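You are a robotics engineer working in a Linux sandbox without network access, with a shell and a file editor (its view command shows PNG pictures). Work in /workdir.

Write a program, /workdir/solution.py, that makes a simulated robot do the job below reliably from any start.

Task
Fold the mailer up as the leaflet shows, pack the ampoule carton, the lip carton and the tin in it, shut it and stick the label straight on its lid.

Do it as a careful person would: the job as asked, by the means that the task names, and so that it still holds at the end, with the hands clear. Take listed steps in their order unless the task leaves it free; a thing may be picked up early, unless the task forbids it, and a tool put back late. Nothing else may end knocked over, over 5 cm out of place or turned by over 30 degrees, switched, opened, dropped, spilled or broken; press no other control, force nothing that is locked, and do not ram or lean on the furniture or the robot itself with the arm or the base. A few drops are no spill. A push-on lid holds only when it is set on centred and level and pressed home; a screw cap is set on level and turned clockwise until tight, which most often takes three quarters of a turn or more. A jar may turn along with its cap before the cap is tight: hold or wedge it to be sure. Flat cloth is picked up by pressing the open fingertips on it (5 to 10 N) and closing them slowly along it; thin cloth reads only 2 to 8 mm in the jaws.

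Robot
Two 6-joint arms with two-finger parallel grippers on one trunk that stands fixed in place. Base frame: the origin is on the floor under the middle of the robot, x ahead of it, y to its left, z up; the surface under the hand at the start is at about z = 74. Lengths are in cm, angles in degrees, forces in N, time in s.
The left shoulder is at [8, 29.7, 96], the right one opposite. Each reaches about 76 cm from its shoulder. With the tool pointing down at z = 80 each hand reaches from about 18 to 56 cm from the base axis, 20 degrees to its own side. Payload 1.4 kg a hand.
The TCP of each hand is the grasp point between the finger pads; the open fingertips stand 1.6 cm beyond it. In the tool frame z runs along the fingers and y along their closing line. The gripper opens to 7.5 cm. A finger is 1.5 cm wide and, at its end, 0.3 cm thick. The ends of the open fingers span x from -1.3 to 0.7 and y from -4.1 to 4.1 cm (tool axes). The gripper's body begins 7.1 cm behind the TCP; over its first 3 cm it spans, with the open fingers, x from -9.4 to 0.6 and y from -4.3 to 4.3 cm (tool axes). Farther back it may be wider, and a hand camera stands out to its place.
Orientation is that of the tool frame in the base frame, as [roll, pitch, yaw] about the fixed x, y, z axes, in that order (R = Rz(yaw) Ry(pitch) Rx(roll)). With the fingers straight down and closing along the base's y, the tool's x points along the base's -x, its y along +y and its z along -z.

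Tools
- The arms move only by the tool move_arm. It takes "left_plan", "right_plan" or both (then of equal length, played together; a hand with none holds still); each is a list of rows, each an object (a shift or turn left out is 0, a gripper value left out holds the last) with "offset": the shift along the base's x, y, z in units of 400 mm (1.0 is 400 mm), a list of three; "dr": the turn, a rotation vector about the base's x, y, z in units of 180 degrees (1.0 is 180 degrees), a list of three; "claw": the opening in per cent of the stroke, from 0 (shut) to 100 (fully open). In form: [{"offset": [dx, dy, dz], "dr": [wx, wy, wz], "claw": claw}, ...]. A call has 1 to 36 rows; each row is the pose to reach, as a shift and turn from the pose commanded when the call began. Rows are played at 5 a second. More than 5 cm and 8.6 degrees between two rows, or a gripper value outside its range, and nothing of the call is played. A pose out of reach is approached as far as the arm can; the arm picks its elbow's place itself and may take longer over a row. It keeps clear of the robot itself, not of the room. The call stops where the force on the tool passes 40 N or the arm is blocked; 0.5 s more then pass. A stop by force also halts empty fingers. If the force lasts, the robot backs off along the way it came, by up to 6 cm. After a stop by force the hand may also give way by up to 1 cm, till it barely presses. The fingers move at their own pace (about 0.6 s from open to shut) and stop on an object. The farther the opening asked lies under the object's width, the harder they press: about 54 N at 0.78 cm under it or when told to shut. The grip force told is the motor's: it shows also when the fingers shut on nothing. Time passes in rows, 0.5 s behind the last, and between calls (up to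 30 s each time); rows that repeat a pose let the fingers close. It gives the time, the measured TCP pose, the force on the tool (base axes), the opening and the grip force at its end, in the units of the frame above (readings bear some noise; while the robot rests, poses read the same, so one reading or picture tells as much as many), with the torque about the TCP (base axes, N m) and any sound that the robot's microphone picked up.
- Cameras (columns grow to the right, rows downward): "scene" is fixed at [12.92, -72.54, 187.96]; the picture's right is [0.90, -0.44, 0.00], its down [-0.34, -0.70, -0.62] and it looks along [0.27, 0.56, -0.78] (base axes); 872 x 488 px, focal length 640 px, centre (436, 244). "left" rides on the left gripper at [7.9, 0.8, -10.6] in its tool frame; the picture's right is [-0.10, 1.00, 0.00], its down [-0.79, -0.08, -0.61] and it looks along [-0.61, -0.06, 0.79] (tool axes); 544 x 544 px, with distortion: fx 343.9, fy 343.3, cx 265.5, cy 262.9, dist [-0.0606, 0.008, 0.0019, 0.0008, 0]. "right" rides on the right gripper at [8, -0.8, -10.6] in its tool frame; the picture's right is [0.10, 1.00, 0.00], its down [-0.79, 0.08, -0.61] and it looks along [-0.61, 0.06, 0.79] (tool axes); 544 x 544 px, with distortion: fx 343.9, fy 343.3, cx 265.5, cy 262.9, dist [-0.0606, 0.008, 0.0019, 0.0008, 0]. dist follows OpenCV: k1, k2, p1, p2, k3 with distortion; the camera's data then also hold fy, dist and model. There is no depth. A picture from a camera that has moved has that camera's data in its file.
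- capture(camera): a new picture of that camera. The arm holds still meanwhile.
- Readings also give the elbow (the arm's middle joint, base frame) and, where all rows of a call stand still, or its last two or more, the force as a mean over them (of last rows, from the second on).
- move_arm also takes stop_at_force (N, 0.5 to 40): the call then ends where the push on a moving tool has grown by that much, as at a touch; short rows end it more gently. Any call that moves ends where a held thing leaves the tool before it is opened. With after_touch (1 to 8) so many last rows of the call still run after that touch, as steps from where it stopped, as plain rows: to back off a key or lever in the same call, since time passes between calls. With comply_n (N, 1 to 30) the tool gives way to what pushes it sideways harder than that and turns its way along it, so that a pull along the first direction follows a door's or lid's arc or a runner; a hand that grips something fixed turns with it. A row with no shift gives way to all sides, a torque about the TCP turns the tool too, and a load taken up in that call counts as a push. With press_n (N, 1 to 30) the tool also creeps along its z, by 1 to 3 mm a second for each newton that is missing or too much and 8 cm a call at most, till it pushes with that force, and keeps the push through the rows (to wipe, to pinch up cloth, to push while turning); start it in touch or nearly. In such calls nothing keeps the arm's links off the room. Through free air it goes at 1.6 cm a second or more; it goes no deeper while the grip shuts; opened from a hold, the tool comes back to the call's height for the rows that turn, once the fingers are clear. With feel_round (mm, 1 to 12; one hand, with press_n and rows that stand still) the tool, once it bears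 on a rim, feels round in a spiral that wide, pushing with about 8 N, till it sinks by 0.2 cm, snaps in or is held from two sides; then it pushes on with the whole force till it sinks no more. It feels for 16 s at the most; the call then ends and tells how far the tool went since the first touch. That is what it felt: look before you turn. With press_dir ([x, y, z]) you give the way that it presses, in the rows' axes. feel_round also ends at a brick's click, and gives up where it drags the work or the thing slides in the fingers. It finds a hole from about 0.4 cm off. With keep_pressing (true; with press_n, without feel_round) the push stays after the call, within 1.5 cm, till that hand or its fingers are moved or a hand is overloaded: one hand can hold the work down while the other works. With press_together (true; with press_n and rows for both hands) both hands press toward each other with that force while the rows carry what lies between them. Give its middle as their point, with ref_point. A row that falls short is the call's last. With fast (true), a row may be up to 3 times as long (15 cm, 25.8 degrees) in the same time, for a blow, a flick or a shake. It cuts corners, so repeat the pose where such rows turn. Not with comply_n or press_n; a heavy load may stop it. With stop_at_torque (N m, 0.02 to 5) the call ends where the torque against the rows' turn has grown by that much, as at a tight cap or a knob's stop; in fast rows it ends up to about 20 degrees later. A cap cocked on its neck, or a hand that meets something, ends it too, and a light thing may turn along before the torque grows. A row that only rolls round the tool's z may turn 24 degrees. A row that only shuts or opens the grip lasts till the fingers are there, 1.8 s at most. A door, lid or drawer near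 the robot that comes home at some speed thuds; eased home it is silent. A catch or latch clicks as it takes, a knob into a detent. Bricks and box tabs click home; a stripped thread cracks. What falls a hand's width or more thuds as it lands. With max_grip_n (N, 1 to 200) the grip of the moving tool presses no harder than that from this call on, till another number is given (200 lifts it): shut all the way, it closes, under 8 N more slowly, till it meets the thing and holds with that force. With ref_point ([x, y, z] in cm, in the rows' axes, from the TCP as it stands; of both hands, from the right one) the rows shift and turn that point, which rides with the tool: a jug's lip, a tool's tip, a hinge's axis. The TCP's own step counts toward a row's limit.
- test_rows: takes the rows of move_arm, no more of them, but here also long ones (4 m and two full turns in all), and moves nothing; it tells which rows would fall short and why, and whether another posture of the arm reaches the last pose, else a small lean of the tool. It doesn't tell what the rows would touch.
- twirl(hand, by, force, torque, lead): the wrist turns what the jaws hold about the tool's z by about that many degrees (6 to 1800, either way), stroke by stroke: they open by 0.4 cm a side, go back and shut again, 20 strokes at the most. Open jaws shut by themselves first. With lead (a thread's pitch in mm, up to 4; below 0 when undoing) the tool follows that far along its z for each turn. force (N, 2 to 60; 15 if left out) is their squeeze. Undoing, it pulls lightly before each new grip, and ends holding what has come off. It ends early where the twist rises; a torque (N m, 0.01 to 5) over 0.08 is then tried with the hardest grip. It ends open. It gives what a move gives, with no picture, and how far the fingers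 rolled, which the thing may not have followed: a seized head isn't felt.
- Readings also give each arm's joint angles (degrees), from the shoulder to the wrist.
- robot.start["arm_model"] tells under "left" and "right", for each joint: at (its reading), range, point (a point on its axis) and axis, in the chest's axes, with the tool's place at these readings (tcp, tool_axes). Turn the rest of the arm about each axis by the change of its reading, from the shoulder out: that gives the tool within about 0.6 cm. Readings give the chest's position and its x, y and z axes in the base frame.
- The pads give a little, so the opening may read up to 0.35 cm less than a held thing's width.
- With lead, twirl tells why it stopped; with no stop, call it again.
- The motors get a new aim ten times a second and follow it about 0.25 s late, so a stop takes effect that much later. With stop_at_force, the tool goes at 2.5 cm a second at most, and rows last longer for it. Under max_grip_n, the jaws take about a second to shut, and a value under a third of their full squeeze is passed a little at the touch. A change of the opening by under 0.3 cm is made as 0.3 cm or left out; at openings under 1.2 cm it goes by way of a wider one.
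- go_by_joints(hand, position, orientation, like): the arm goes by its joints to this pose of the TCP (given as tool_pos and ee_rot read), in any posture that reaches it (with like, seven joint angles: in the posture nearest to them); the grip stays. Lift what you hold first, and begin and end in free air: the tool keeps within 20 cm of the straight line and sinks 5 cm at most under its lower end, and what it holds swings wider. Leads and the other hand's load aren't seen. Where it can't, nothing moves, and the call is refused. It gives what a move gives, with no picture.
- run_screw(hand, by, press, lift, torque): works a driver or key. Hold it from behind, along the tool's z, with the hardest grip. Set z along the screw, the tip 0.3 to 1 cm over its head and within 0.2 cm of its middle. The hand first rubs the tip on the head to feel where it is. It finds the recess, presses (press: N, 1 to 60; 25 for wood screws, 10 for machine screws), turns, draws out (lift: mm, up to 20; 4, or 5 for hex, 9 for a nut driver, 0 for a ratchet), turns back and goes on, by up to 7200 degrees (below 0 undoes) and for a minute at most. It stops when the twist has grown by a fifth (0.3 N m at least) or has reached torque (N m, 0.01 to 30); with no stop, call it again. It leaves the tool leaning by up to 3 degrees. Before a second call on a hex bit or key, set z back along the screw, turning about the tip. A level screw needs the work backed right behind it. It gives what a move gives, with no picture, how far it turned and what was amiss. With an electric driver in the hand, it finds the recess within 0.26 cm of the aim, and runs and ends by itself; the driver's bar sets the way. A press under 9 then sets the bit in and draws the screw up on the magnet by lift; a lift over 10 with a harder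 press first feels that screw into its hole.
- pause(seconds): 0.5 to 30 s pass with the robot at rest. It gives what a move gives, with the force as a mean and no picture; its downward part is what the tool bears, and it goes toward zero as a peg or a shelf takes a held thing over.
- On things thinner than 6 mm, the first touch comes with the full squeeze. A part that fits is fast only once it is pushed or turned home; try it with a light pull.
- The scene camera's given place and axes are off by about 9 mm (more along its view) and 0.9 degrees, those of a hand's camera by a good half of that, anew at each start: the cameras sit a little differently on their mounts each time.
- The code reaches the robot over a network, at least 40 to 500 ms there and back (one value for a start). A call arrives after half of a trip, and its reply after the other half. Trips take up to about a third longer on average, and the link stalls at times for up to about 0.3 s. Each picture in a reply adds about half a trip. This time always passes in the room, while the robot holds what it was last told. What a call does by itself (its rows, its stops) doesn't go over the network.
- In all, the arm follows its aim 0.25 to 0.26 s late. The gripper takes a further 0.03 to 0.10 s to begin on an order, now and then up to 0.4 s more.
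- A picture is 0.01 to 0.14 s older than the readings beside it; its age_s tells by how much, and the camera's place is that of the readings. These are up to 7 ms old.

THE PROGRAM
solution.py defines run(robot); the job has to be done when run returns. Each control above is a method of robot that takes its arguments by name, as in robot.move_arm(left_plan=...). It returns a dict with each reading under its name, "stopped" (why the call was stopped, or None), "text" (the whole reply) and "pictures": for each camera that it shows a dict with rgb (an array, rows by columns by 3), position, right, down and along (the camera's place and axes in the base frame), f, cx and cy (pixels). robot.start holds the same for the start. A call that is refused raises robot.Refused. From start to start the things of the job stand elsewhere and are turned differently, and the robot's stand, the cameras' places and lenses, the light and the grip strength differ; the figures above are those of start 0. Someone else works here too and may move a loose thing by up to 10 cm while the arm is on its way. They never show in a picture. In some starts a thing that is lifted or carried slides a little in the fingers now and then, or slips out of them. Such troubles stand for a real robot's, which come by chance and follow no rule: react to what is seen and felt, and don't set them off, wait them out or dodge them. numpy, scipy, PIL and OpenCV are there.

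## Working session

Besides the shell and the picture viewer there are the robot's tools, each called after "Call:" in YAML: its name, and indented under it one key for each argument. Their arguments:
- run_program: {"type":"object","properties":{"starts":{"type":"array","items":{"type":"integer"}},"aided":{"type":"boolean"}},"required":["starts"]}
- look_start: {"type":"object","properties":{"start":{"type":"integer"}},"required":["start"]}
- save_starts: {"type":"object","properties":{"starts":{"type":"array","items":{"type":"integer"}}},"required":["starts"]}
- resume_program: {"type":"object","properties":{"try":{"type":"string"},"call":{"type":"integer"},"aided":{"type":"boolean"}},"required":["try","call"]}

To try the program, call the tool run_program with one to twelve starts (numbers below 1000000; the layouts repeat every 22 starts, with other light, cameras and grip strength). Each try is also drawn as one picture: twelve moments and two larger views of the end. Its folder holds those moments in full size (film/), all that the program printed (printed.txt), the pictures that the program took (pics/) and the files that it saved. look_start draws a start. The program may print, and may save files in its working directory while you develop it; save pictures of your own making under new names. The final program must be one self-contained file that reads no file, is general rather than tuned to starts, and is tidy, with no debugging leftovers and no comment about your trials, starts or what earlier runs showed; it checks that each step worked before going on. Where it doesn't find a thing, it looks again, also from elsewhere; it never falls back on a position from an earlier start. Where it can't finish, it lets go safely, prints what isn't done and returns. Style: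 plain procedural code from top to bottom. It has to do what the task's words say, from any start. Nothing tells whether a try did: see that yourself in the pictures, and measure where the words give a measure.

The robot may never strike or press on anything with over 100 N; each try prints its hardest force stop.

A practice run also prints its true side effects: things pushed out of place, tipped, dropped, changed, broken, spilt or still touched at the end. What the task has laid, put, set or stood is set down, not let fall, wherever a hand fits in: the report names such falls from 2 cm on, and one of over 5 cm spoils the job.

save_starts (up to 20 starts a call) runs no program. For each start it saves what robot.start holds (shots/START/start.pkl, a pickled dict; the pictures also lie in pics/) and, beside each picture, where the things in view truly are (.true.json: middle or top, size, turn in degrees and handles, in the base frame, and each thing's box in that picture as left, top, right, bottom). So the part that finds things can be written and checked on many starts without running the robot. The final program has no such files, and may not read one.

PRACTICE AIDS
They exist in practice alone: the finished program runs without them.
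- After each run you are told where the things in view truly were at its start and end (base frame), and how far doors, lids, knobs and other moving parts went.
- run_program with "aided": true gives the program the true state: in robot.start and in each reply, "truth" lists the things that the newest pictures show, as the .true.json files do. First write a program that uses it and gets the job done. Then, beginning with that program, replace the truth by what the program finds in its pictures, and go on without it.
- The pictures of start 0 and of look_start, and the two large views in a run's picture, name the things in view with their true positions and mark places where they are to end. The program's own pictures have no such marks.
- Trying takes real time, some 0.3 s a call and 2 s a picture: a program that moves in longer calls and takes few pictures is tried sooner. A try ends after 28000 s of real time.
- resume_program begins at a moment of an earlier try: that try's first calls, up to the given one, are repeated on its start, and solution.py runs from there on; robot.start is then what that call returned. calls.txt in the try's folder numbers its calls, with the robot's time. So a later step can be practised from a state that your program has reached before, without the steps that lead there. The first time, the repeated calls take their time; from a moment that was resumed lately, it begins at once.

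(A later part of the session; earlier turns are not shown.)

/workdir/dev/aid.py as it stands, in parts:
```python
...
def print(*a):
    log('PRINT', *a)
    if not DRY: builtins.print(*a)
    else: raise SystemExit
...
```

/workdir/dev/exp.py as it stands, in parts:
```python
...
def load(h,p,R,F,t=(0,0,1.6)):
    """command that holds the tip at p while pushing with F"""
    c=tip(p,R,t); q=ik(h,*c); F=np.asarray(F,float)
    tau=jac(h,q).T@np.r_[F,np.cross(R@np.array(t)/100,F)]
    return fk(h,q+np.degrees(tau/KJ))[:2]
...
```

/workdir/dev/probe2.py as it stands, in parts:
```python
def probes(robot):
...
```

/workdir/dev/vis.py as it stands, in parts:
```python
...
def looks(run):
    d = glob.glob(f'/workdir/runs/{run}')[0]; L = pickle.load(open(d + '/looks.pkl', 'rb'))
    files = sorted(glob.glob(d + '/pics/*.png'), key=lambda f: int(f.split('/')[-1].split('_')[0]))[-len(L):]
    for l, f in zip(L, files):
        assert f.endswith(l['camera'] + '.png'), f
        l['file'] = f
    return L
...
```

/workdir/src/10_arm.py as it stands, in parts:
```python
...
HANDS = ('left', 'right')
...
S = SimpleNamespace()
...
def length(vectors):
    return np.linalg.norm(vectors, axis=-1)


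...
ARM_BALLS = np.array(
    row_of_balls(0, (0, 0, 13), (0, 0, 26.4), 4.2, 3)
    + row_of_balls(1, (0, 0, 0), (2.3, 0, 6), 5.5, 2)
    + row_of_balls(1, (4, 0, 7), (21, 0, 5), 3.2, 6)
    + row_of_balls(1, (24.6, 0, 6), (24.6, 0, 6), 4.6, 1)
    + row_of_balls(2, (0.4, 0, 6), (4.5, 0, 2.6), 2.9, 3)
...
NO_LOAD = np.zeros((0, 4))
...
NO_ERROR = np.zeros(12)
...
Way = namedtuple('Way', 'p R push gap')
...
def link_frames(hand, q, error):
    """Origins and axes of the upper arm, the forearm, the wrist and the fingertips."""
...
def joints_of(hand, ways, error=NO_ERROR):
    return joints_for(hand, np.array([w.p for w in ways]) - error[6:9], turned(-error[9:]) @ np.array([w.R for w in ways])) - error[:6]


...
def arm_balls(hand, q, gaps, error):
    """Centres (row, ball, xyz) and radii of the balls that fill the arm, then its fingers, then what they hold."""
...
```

```bash
cd /workdir && cat > /tmp/pa.py <<'E'
exec(open('/workdir/dev/vis.py').read())
S.load = dict.fromkeys(HANDS, NO_LOAD)
P = []
for s in (2, 9):
    P += pickle.load(open(f'/workdir/runs/070_start{s}/probes.pkl', 'rb'))
print(len(P))
import collections
rows = []
for sent, read, ws, t in P:
    m = re.search(r'row (\d+)', t) if 'short' in t else None
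    ws = [Way(*w) for w in ws]; sent, read = Way(*sent), Way(*read)
    a, r = arm_balls('left', joints_of('left', [read]), [read.gap], NO_ERROR)
    b, _ = arm_balls('right', joints_of('right', ws), [w.gap for w in ws], NO_ERROR)
    d = length(a[:, :, None] - b[:, None]) - r[:, None] - r
    k = int(m[1]) - 1 if m else None
    why = re.search(r'would meet ([a-z\' ]+)', t)
    if k is None: rows.append((-9, None, None, 'none', t[:100])); continue
    i, j = np.unravel_index(d[k].argmin(), d[k].shape)
    rows.append((d[k].min(), i, j, why[1] if why else '', k))
print(collections.Counter(r[3] for r in rows))
print(P[0][3][:600])
g = collections.defaultdict(list)
for r in rows:
    if 'other' in r[3]: g[tuple(sorted(r[1:3]))].append(round(r[0], 1))
v = np.array([r[0] for r in rows if 'other' in r[3]]); print(np.percentile(v, [0, 5, 25, 50, 75, 90, 95, 99, 100]))
for k in sorted(g, key=lambda k: -max(g[k]))[:45]: print([int(x) for x in k], [float(x) for x in sorted(g[k])[::-1][:10]])
print(np.c_[np.arange(len(ARM_BALLS)), ARM_BALLS])
E
python3 /tmp/pa.py
```

```text
616
Counter({'the other arm': 369, 'none': 245, "the robot's body": 2})
right hand would fall short: row 26, 27, 28, 29, 30, 31, 32, 33, 34, 35, 36 (row 26: the arm would meet the other arm; short by 0.4 cm and 0.0 degrees; no clear posture reaches the last pose from here; it does with the tool turned by [8.0, -12.0, -5.0] degrees about the base axes)
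[-2.56 -1.83 -0.9  -0.23  0.25  0.7   1.31  2.23  3.76]
[25, 44] [3.8, 0.4]
[18, 22] [2.6, 2.3, 2.2]
[16, 26] [2.5, 1.9, 1.0, 0.7, 0.1, -0.0, -0.0, -0.0, -0.0, -0.1]
[16, 30] [1.8, 1.5, 1.0, 0.9, 0.8, 0.7, 0.1, -0.2, -0.4, -0.6]
[22, 47] [1.7, 0.7, 0.5, -0.0, -0.2, -0.4, -0.6, -0.9, -1.4, -1.4]
[22, 44] [1.7]
[15, 51] [1.7]
[17, 22] [1.6, 1.4, 1.2, 0.5, 0.5]
[11, 22] [1.6, 1.4, 0.5, 0.1]
[11, 51] [1.5]
[17, 26] [1.5]
[3, 18] [1.4]
[11, 16] [1.3, 0.8, 0.8, 0.6, 0.6, 0.5, 0.5, 0.4, 0.4, 0.3]
[14, 26] [1.3, -0.8]
[30, 47] [1.0, -1.5]
[25, 37] [1.0]
[22, 39] [0.9, -0.6, -0.9, -0.9]
[14, 22] [0.9, 0.4, 0.3]
[16, 16] [0.8, 0.7, 0.7, 0.7, 0.6, 0.6, 0.5, 0.5, 0.4, 0.4]
[10, 16] [0.8, 0.3]
[11, 26] [0.8, 0.4]
[24, 51] [0.6, -1.3]
[11, 18] [0.6, 0.4, 0.2, 0.1]
[16, 22] [0.6, 0.5, 0.1, -0.2, -0.2, -0.3, -0.3, -0.3, -0.4, -0.4]
[43, 44] [0.6, -0.6]
[16, 18] [0.5, 0.4, 0.4, 0.3, 0.2, 0.2, 0.1, 0.0, -0.4, -0.7]
[16, 17] [0.5, 0.5, 0.4, 0.4, 0.3, 0.2, 0.2, 0.2, -0.0, -0.0]
[14, 16] [0.5, 0.5, 0.4, 0.2, 0.2, -0.0, 0.0, -0.1, -0.5]
[11, 17] [0.5, 0.3, -0.0, -0.8]
[22, 26] [0.5, -0.4, -0.5, -1.0, -1.3, -1.7, -1.7, -1.8]
[36, 43] [0.4, -0.7]
[24, 43] [0.4, -0.2]
[16, 21] [0.4, 0.3, -0.4, -0.5]
[23, 26] [0.4, -0.1]
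[24, 37] [0.3]
[23, 39] [0.3]
[18, 19] [0.3, -0.1]
[24, 36] [0.2]
[22, 22] [0.2, -1.2, -1.4, -1.9, -2.1]
[9, 17] [0.2, -0.5]
[26, 47] [0.2, -1.2]
[28, 50] [0.2, -0.9, -1.6]
[8, 18] [0.2, -0.7]
[36, 40] [0.2]
[23, 37] [0.2]
[[  0.     0.     0.     0.    13.     4.2 ]
 [  1.     0.     0.     0.    19.7    4.2 ]
 [  2.     0.     0.     0.    26.4    4.2 ]
 [  3.     1.     0.     0.     0.     5.5 ]
 [  4.     1.     2.3    0.     6.     5.5 ]
 [  5.     1.     4.     0.     7.     3.2 ]
 [  6.     1.     7.4    0.     6.6    3.2 ]
 [  7.     1.    10.8    0.     6.2    3.2 ]
 [  8.     1.    14.2    0.     5.8    3.2 ]
 [  9.     1.    17.6    0.     5.4    3.2 ]
 [ 10.     1.    21.     0.     5.     3.2 ]
 [ 11.     1.    24.6    0.     6.     4.6 ]
 [ 12.     2.     0.4    0.     6.     2.9 ]
 [ 13.     2.     2.45   0.     4.3    2.9 ]
 [ 14.     2.     4.5    0.     2.6    2.9 ]
 [ 15.     2.     5.     0.     0.     2.8 ]
 [ 16.     2.     7.2    0.    -1.2    2.8 ]
 [ 17.     2.     7.5    0.     1.     2.6 ]
 [ 18.     2.     7.5    0.     2.4    2.6 ]
 [ 19.     3.    -4.4    0.   -19.6    3.  ]
 [ 20.     3.    -4.4    0.   -16.6    3.  ]
 [ 21.     3.    -4.4    0.   -13.6    3.  ]
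 [ 22.     3.    -8.    -2.9  -10.2    1.6 ]
 [ 23.     3.    -5.6   -2.9  -10.2    1.6 ]
 [ 24.     3.    -3.2   -2.9  -10.2    1.6 ]
 [ 25.     3.    -0.8   -2.9  -10.2    1.6 ]
 [ 26.     3.    -8.     2.9  -10.2    1.6 ]
 [ 27.     3.    -5.6    2.9  -10.2    1.6 ]
 [ 28.     3.    -3.2    2.9  -10.2    1.6 ]
 [ 29.     3.    -0.8    2.9  -10.2    1.6 ]
 [ 30.     3.    -8.     0.   -10.2    1.6 ]
 [ 31.     3.    -0.8    0.   -10.2    1.6 ]
 [ 32.     3.     1.     0.   -13.1    1.2 ]
 [ 33.     3.     3.5    0.   -13.1    1.2 ]
 [ 34.     3.     6.     0.   -13.1    1.2 ]
 [ 35.     3.     8.5    0.   -13.     2.2 ]]
```

```bash
cd /workdir && for s in 11 20 6; do echo == $s; grep -vE " cap " runs/070_start$s/log.txt | grep -E "drag|TEXT|travel" | cut -c1-150 | grep -B7 -A2 TEXT | head -30; done
```

```text
== 11
#26 drag r tip 10.7 25.0 1.5 err 0.1 0.3 -0.3 F 0 -1 3 g0.0 | 41.0,2.5,173 t0 
#27 drag l tip 2.0 -15.6 1.0 err 1.1 -0.3 0.3 F 1 1 -1 g0.0 | 33.1,5.4,-162 t0 
#27 drag r tip 6.5 26.6 0.3 err 12.7 0.0 -0.5 F 10 -7 14 g0.0 | 33.1,5.4,-162 t0 
#28 drag l tip 17.1 -7.5 9.7 err 0.2 -0.0 -0.0 F 1 1 -3 g0.0 | 33.8,5.2,-157 t0 
#28 drag r tip 10.7 24.4 9.8 err 0.2 -0.3 -0.0 F 1 -0 -3 g0.0 | 33.8,5.2,-157 t0 
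#35 drag l tip 16.8 -7.6 1.6 err -0.1 -0.1 -0.1 F 1 1 2 g0.0 | 33.8,5.2,-157 t0 
#35 drag r tip 10.8 24.5 1.4 err 0.3 -0.2 -0.4 F -1 2 2 g0.0 | 33.8,5.2,-157 t0 
   TEXT stopped in row 26 (right hand): the arm was blocked (hand on something outs [] [-0.8, 1.5, 1.1] [4.1, 1.9, -0.8]
#36 drag l tip 15.2 -7.1 0.2 err 1.9 0.9 -0.4 F -0 -2 1 g0.0 | 33.3,4.7,-156 t0 
#36 drag r tip 11.7 24.3 0.9 err 19.4 -9.5 0.1 F -5 -0 -1 g0.0 | 33.3,4.7,-156 t0 
--
#37 drag r tip 10.0 24.6 9.4 err -1.7 0.3 -0.5 F 2 0 -2 g0.0 | 33.2,4.7,-156 t0 
#45 drag l tip 16.5 -7.5 1.5 err -0.4 -0.0 -0.1 F -1 -1 3 g0.0 | 33.2,4.7,-156 t0 
#45 drag r tip 10.9 24.4 1.4 err 0.3 -0.2 -0.2 F -1 1 3 g0.0 | 33.2,4.7,-156 t0 
#46 drag l tip 15.2 -7.1 0.6 err 0.2 0.3 -0.1 F 3 3 -2 g0.0 | 38.6,1.7,-130 t0 
#46 drag r tip -7.8 33.8 0.5 err 1.2 -0.7 -0.1 F 0 -1 -1 g0.0 | 38.6,1.7,-130 t0 
#47 drag l tip 16.7 -7.7 9.6 err -0.2 -0.3 -0.1 F -0 0 -3 g0.0 | 38.6,1.7,-130 t0 
#47 drag r tip 10.7 24.2 8.4 err 0.2 -0.4 -1.2 F -5 6 -2 g0.0 | 38.6,1.7,-130 t0 
   TEXT stopped in row 9 (right hand): the arm was blocked; the commanded pose is n [] [-0.5, -0.5, 0.5] [-3.9, -1.9, -0.8]
#51 travel r tip 17.8 7.1 8.6 err 0.9 -0.3 -0.5 F 4 -2 -1 g0.0 | 38.6,1.7,-130 t0 
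== 20
#71 drag r tip 16.9 -7.4 1.5 err 0.0 0.0 -0.1 F -0 1 3 g0.0 | 37.8,4.0,-79 t0 
#72 drag l tip 15.6 10.8 0.4 err 0.4 -0.9 -0.2 F 1 -3 -1 g0.0 | 37.8,4.0,-79 t0 
#72 drag r tip 15.6 -8.6 0.9 err 0.4 0.5 0.3 F 1 1 -4 g0.0 | 37.8,4.0,-79 t0 
#73 drag l tip 16.9 7.3 9.6 err 0.0 -0.2 -0.1 F -0 -3 -3 g0.0 | 37.8,4.0,-79 t0 
#73 drag r tip 17.1 -7.2 9.7 err 0.2 0.3 0.1 F 1 -1 -3 g0.0 | 37.8,4.0,-79 t0 
#80 drag l tip 17.0 7.2 1.4 err 0.1 -0.3 -0.2 F -0 1 2 g0.0 | 37.8,4.0,-79 t0 
#80 drag r tip 17.0 -7.6 1.5 err 0.1 -0.2 -0.1 F 0 -1 3 g0.0 | 37.8,4.0,-79 t0 
   TEXT stopped in row 4 (right hand): the force on the tool passed its limit at 40 [] [-0.6, 0.5, 1.2] [0.5, 0.3, 0.4]
#81 drag l tip 17.0 7.1 0.1 err 1.7 -4.5 -0.5 F 1 -0 1 g0.0 | 37.8,4.0,-79 t0 
#81 drag r tip 16.7 -7.7 0.2 err 1.5 1.5 -0.4 F -0 1 0 g0.0 | 37.8,4.0,-79 t0 
== 6
#83 drag r tip 16.6 -7.5 1.5 err -0.3 -0.0 -0.1 F 1 1 2 g0.0 | 49.6,-18.2,-75 t0 
#84 drag l tip 13.3 9.9 1.6 err -0.2 0.2 0.8 F -5 4 -2 g0.0 | 49.6,-18.2,-75 t0 
#84 drag r tip 15.0 -13.9 0.8 err 0.1 0.1 0.1 F 2 5 -3 g0.0 | 49.6,-18.2,-75 t0 
#85 drag l tip 17.0 7.5 9.8 err 0.1 0.0 -0.0 F -4 4 -2 g0.0 | 49.6,-18.2,-75 t0 
#85 drag r tip 17.0 -7.4 9.7 err 0.1 0.0 0.1 F -1 -1 -3 g0.0 | 49.6,-18.2,-75 t0 
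#92 drag l tip 17.1 7.2 1.5 err 0.2 -0.2 -0.3 F 0 -2 2 g0.0 | 49.6,-18.2,-75 t0 
#92 drag r tip 16.7 -7.6 1.4 err -0.2 -0.1 -0.2 F -1 -4 2 g0.0 | 49.6,-18.2,-75 t0 
   TEXT stopped in row 8 (left hand): the force on the tool passed its limit at 40  [] [1.0, -0.9, 0.6] [-5.0, 1.6, 0.5]
#93 drag l tip 15.8 6.6 0.4 err 2.2 -2.9 -0.4 F -1 1 1 g0.0 | 49.6,-18.2,-75 t0 
#93 drag r tip 16.7 -7.6 0.4 err 1.8 6.3 -0.3 F -3 -4 0 g0.0 | 49.6,-18.2,-75 t0 
```

```bash
cd /workdir && cat > /tmp/pb.py <<'E'
exec(open('/workdir/dev/vis.py').read())
S.load = dict.fromkeys(HANDS, NO_LOAD)
P = []
for s in (2, 9):
    P += pickle.load(open(f'/workdir/runs/070_start{s}/probes.pkl', 'rb'))
D = []
for sent, read, ws, t in P:
    if "robot's body" in t: continue
    m = re.search(r'row (\d+)', t) if 'short' in t else None
    ws = [Way(*w) for w in ws]; sent, read = Way(*sent), Way(*read)
    k = int(m[1]) - 1 if m else len(ws) - 1
    if k < 2: print('early', k, t[:150]); continue
    w = ws[k]
    out = []
    for h, x in (('left', read), ('right', w)):
        q = joints_of(h, [x]); o, a = link_frames(h, q, NO_ERROR); c, r = arm_balls(h, q, [x.gap], NO_ERROR)
        out.append((o[0], a[0], c[0], x.gap))
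    D.append((m is not None, out, k))
hit = np.array([d[0] for d in D])
base = np.array([(length(d[1][0][2][:, None] - d[1][1][2]) - r[:, None] - r).min() for d in D])
print('hits', np.percentile(base[hit], [0, 5, 50, 95, 100]), 'none', np.percentile(base[~hit], [0, 5, 50, 95, 100]))
O = np.array([[d[1][h][0] for h in (0, 1)] for d in D]); A = np.array([[d[1][h][1] for h in (0, 1)] for d in D]); C = np.array([[d[1][h][2] for h in (0, 1)] for d in D])
def loss(d): return (np.maximum(d[hit] - 0.2, 0) ** 2).sum() + 0.3 * (np.maximum(-d - 0.5, 0) ** 2).sum()
print(loss(base))
for it in range(6):
    best = (loss(base), None)
    for link, grid in ((3, product(np.arange(-12, 12, 1.), np.arange(0, 8, 1.), np.arange(-22, -3, 1.))), (2, product(np.arange(-4, 11, 1.), np.arange(0, 5, 1.), np.arange(-6, 10, 1.))), (1, product(np.arange(16, 30, 1.5), np.arange(0, 5, 1.), np.arange(0, 11, 1.5)))):
        for g in grid:
            dd = []
            for sy in (1, -1):
                p = np.array(g) * (1, sy, 1); W = O[:, :, link] + A[:, :, link] @ p
                dd.append([(length(C[:, 1 - h] - W[:, h, None]) - r).min(1) for h in (0, 1)])
            for name, d in (('both', np.min(dd, (0, 1))), ('+', np.min(dd[0], 0)), ('-', np.min(dd[1], 0)), ('l+r-', np.minimum(dd[0][0], dd[1][1])), ('l-r+', np.minimum(dd[1][0], dd[0][1]))):
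                for rad in (1.5, 2.2):
                    n = np.minimum(base, d - rad); l = loss(n) + 0.5 * (name != 'both')
                    if l < best[0]: best = (l, (link, g, name, rad), n)
    if best[1] is None: break
    base = best[2]; print(round(best[0], 1), best[1][0], np.array(best[1][1]), best[1][2:], np.percentile(base[hit], [0, 5, 50, 95, 99, 100]), flush=True)
E
timeout 550 python3 /tmp/pb.py; grep -m3 -E "passed its limit|blocked" runs/070_start20/calls.txt runs/070_start6/calls.txt runs/070_start11/calls.txt | cut -c1-700; ls runs/070_start11
```

```text
hits [-2.56 -1.83 -0.23  1.31  3.76] none [-2.76 -2.36 -1.26 -0.4   0.82]
178.49914944774005
140.0 2 [8. 2. 1.] ('-', 2.2) [-2.56 -1.83 -0.55  0.78  1.52  2.32]
133.3 1 [26.5  4.   6. ] ('both', 1.5) [-2.56 -1.83 -0.63  0.59  1.46  2.32]
131.6 2 [8. 2. 3.] ('both', 1.5) [-2.56 -1.83 -0.64  0.59  1.28  2.32]
130.0 2 [ 9.  0. -2.] ('both', 1.5) [-2.56 -1.83 -0.68  0.5   1.22  2.32]
129.1 2 [4. 2. 0.] ('both', 1.5) [-2.56 -1.83 -0.7   0.5   1.13  2.32]
128.5 2 [3. 3. 7.] ('both', 1.5) [-2.56 -1.83 -0.72  0.48  1.13  2.32]
calls.txt
film
film.png
log.txt
looks.pkl
pics
printed.txt
solution.py
```

View /workdir/runs/070_start11/film.png

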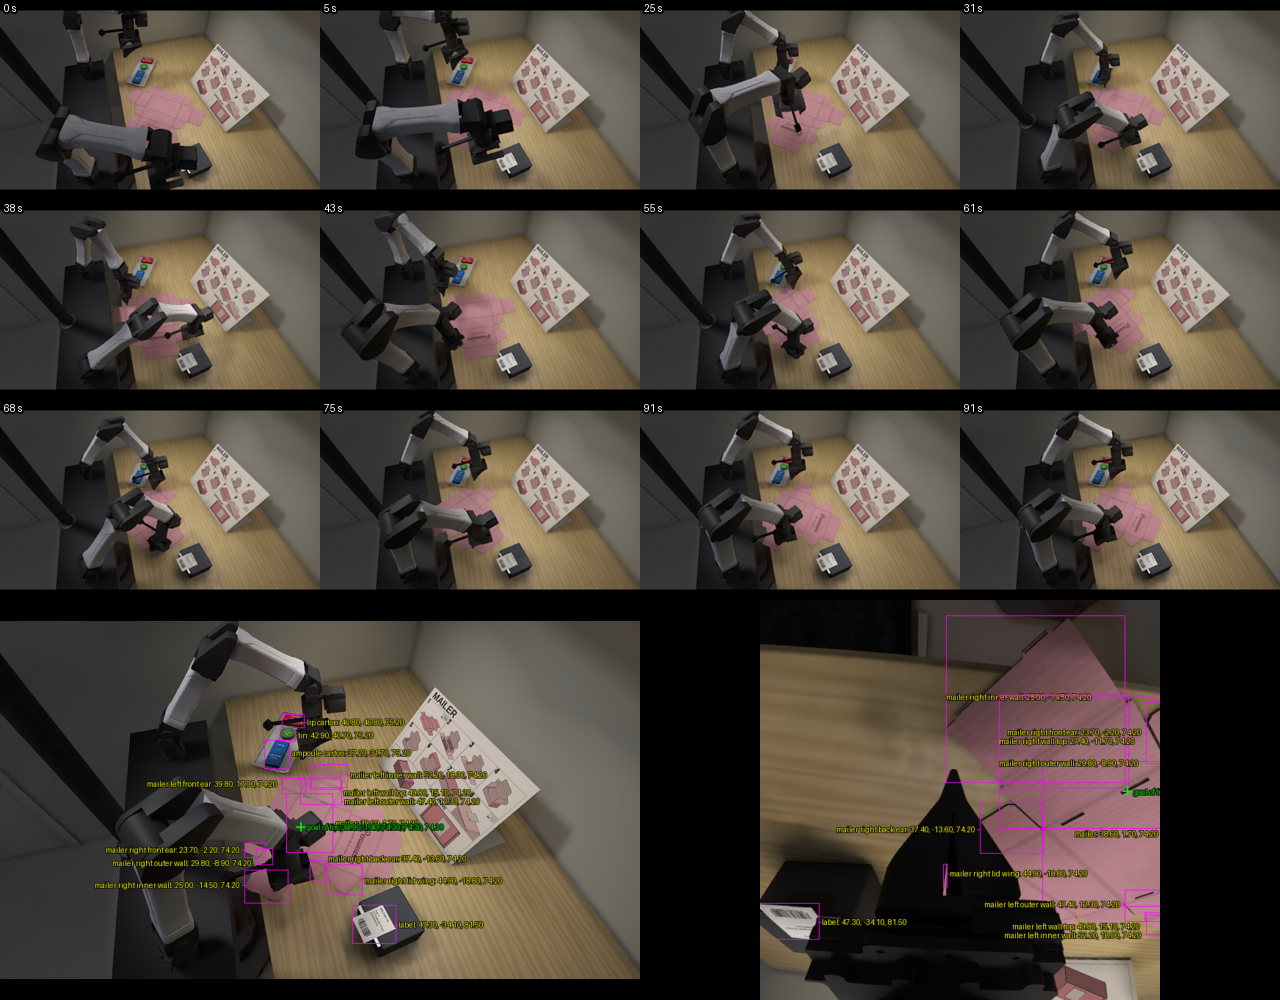

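```bash
cd /workdir && tail -5 runs/070_start11/calls.txt | cut -c1-400; python3 - <<'E'
exec(open('/workdir/dev/vis.py').read())
for l in looks('070_start11')[-14:]:
    r = l['reply']; print(l['call'], r['right_joint angles'], r['right_tool_pos'], r['right_ft_force'], r['right_moment'], l['state']['error']['right'][:6])
print(r['text'][-500:])
s = pickle.load(open('/workdir/shots/11/start.pkl','rb')); print([j['range'] for j in s['arm_model']['right']['joints']] if 'joints' in s['arm_model']['right'] else s['arm_model']['right'])
E
```

```text
47 86.2 s move_arm
48 86.3 s capture
49 86.5 s capture
50 88.0 s move_arm
51 91.0 s move_arm
20 [11.0, 58.9, 0.0, 46.6, 67.9, 91.9, 8.5] [53.39, -20.68, 84.53] [-0.4, -0.3, -3.4] [-0.02, -0.1, -0.01] [ 0.28 -0.41 -0.4  -1.69 -0.18  2.04]
21 [11.0, 58.9, 0.0, 46.6, 67.9, 91.9, 8.5] [53.39, -20.68, 84.53] [-0.4, -0.3, -3.4] [-0.02, -0.1, -0.01] [ 0.28 -0.41 -0.4  -1.69 -0.18  2.04]
24 [34.8, -1.5, 0.0, 139.8, 42.9, 121.2, 105.5] [27.53, -21.1, 84.26] [3.0, 1.3, 0.2] [0.0, 0.09, 0.05] [ 0.27  0.18 -0.61 -1.96 -0.19  1.57]
25 [34.8, -1.5, 0.0, 139.8, 42.9, 121.2, 105.5] [27.53, -21.1, 84.26] [3.0, 1.3, 0.2] [0.0, 0.09, 0.05] [ 0.23  0.18 -0.61 -1.97 -0.2   1.54]
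29 [15.0, 22.3, 0.0, 109.9, 38.5, 118.5, 82.6] [43.31, -24.2, 84.56] [-1.0, -0.3, -3.4] [0.1, -0.04, 0.06] [ 0.26  0.18 -0.66 -1.91 -0.12  1.65]
30 [15.0, 22.3, 0.0, 109.9, 38.5, 118.5, 82.6] [43.31, -24.2, 84.56] [-1.0, -0.3, -3.4] [0.1, -0.04, 0.06] [ 0.26  0.18 -0.66 -1.91 -0.12  1.65]
33 [25.7, 7.1, 0.0, 130.6, 38.3, 120.1, 94.9] [33.47, -21.85, 84.25] [3.5, 1.2, -1.9] [0.1, -0.01, 0.06] [ 0.46  0.2  -0.98 -1.62 -0.08  1.83]
34 [25.7, 7.1, 0.0, 130.6, 38.3, 120.1, 94.9] [33.47, -21.85, 84.25] [3.5, 1.2, -1.9] [0.1, -0.01, 0.06] [ 0.47  0.2  -0.98 -1.62 -0.08  1.84]
38 [18.9, 35.5, 0.0, 92.5, 75.2, 108.3, 79.4] [34.67, -21.35, 84.91] [-1.6, -0.9, -2.5] [0.1, -0.04, 0.01] [ 0.48  0.16 -0.93 -1.69 -0.05  1.9 ]
39 [18.9, 35.5, 0.0, 92.5, 75.2, 108.3, 79.4] [34.67, -21.35, 84.91] [-1.6, -0.9, -2.5] [0.1, -0.04, 0.01] [ 0.48  0.16 -0.93 -1.69 -0.05  1.9 ]
43 [13.2, 13.2, 0.0, 122.0, 37.6, 91.2, 11.8] [33.42, -23.01, 84.13] [2.6, 0.3, -1.6] [0.08, -0.04, -0.04] [ 0.51  0.12 -1.16 -1.45 -0.14  2.  ]
44 [13.2, 13.2, 0.0, 122.0, 37.6, 91.2, 11.8] [33.42, -23.01, 84.13] [2.6, 0.3, -1.6] [0.08, -0.04, -0.04] [ 0.51  0.11 -1.17 -1.44 -0.14  2.  ]
48 [7.7, 73.3, 0.0, 20.5, 81.5, 90.3, 5.8] [55.22, -22.99, 83.64] [7.6, 1.3, -1.6] [0.05, 0.1, 0.0] [ 0.51  0.13 -1.14 -1.5  -0.15  2.  ]
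49 [7.7, 73.3, 0.0, 20.5, 81.5, 90.3, 5.8] [55.22, -22.99, 83.64] [7.6, 1.3, -1.6] [0.05, 0.1, 0.0] [ 0.51  0.13 -1.14 -1.5  -0.15  2.  ]
-22.99, 83.64]
right_ee_rot: [179.8, 4.7, -178.1]
right_ft_force: [7.6, 1.3, -1.6]
right_moment: [0.05, 0.1, 0.0]
right_finger_gap: 0.0
right_grasp_force: 40.3
right_joint angles: [7.7, 73.3, 0.0, 20.5, 81.5, 90.3, 5.8]
right_elbow: [32.99, -26.4, 103.6]
left joints allow a turn about the tool's z of: [130.0, -110.0]
right joints allow a turn about the tool's z of: [110.0, -120.0]
chest position: [-0.01, 0.01, 95.99]
chest axes: [[1.0, 0.0, 0.0], [0.0, 1.0, 0.0], [0.0, 0.0, 1.0]]
stops so far: 1
{'at': [-18.46, 6.49, 0.0, 96.11, 77.47, 90.85, -18.15], 'range': [[-148.0, 173.0], [-88.0, 118.0], [0.0, 0.0], [2.0, 175.0], [-88.0, 88.0], [2.0, 178.0], [-118.0, 118.0]], 'point': [[6.0, -30.0, -4.09], [7.9, -30.63, 0.0], [7.9, -30.63, 0.0], [10.73, -31.57, 26.23], [34.65, -39.56, 26.75], [38.39, -40.81, 19.34], [34.62, -39.61, 15.82]], 'axis': [[0.0, 0.0, 1.0], [0.3166, 0.9486, 0.0], [0.0, 0.0, 0.0], [0.3166, 0.9486, 0.0], [0.3166, 0.9486, 0.0], [-0.9486, 0.3166, 0.0011], [-0.0058, -0.0138, -0.9999]], 'slides': [False, False, False, False, False, False, False], 'tcp': [30.14, -39.76, 2.74], 'tool_axes': [[-1.0, 0.0053, 0.0057], [0.0052, 0.9999, -0.0138], [-0.0058, -0.0138, -0.9999]]}
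```

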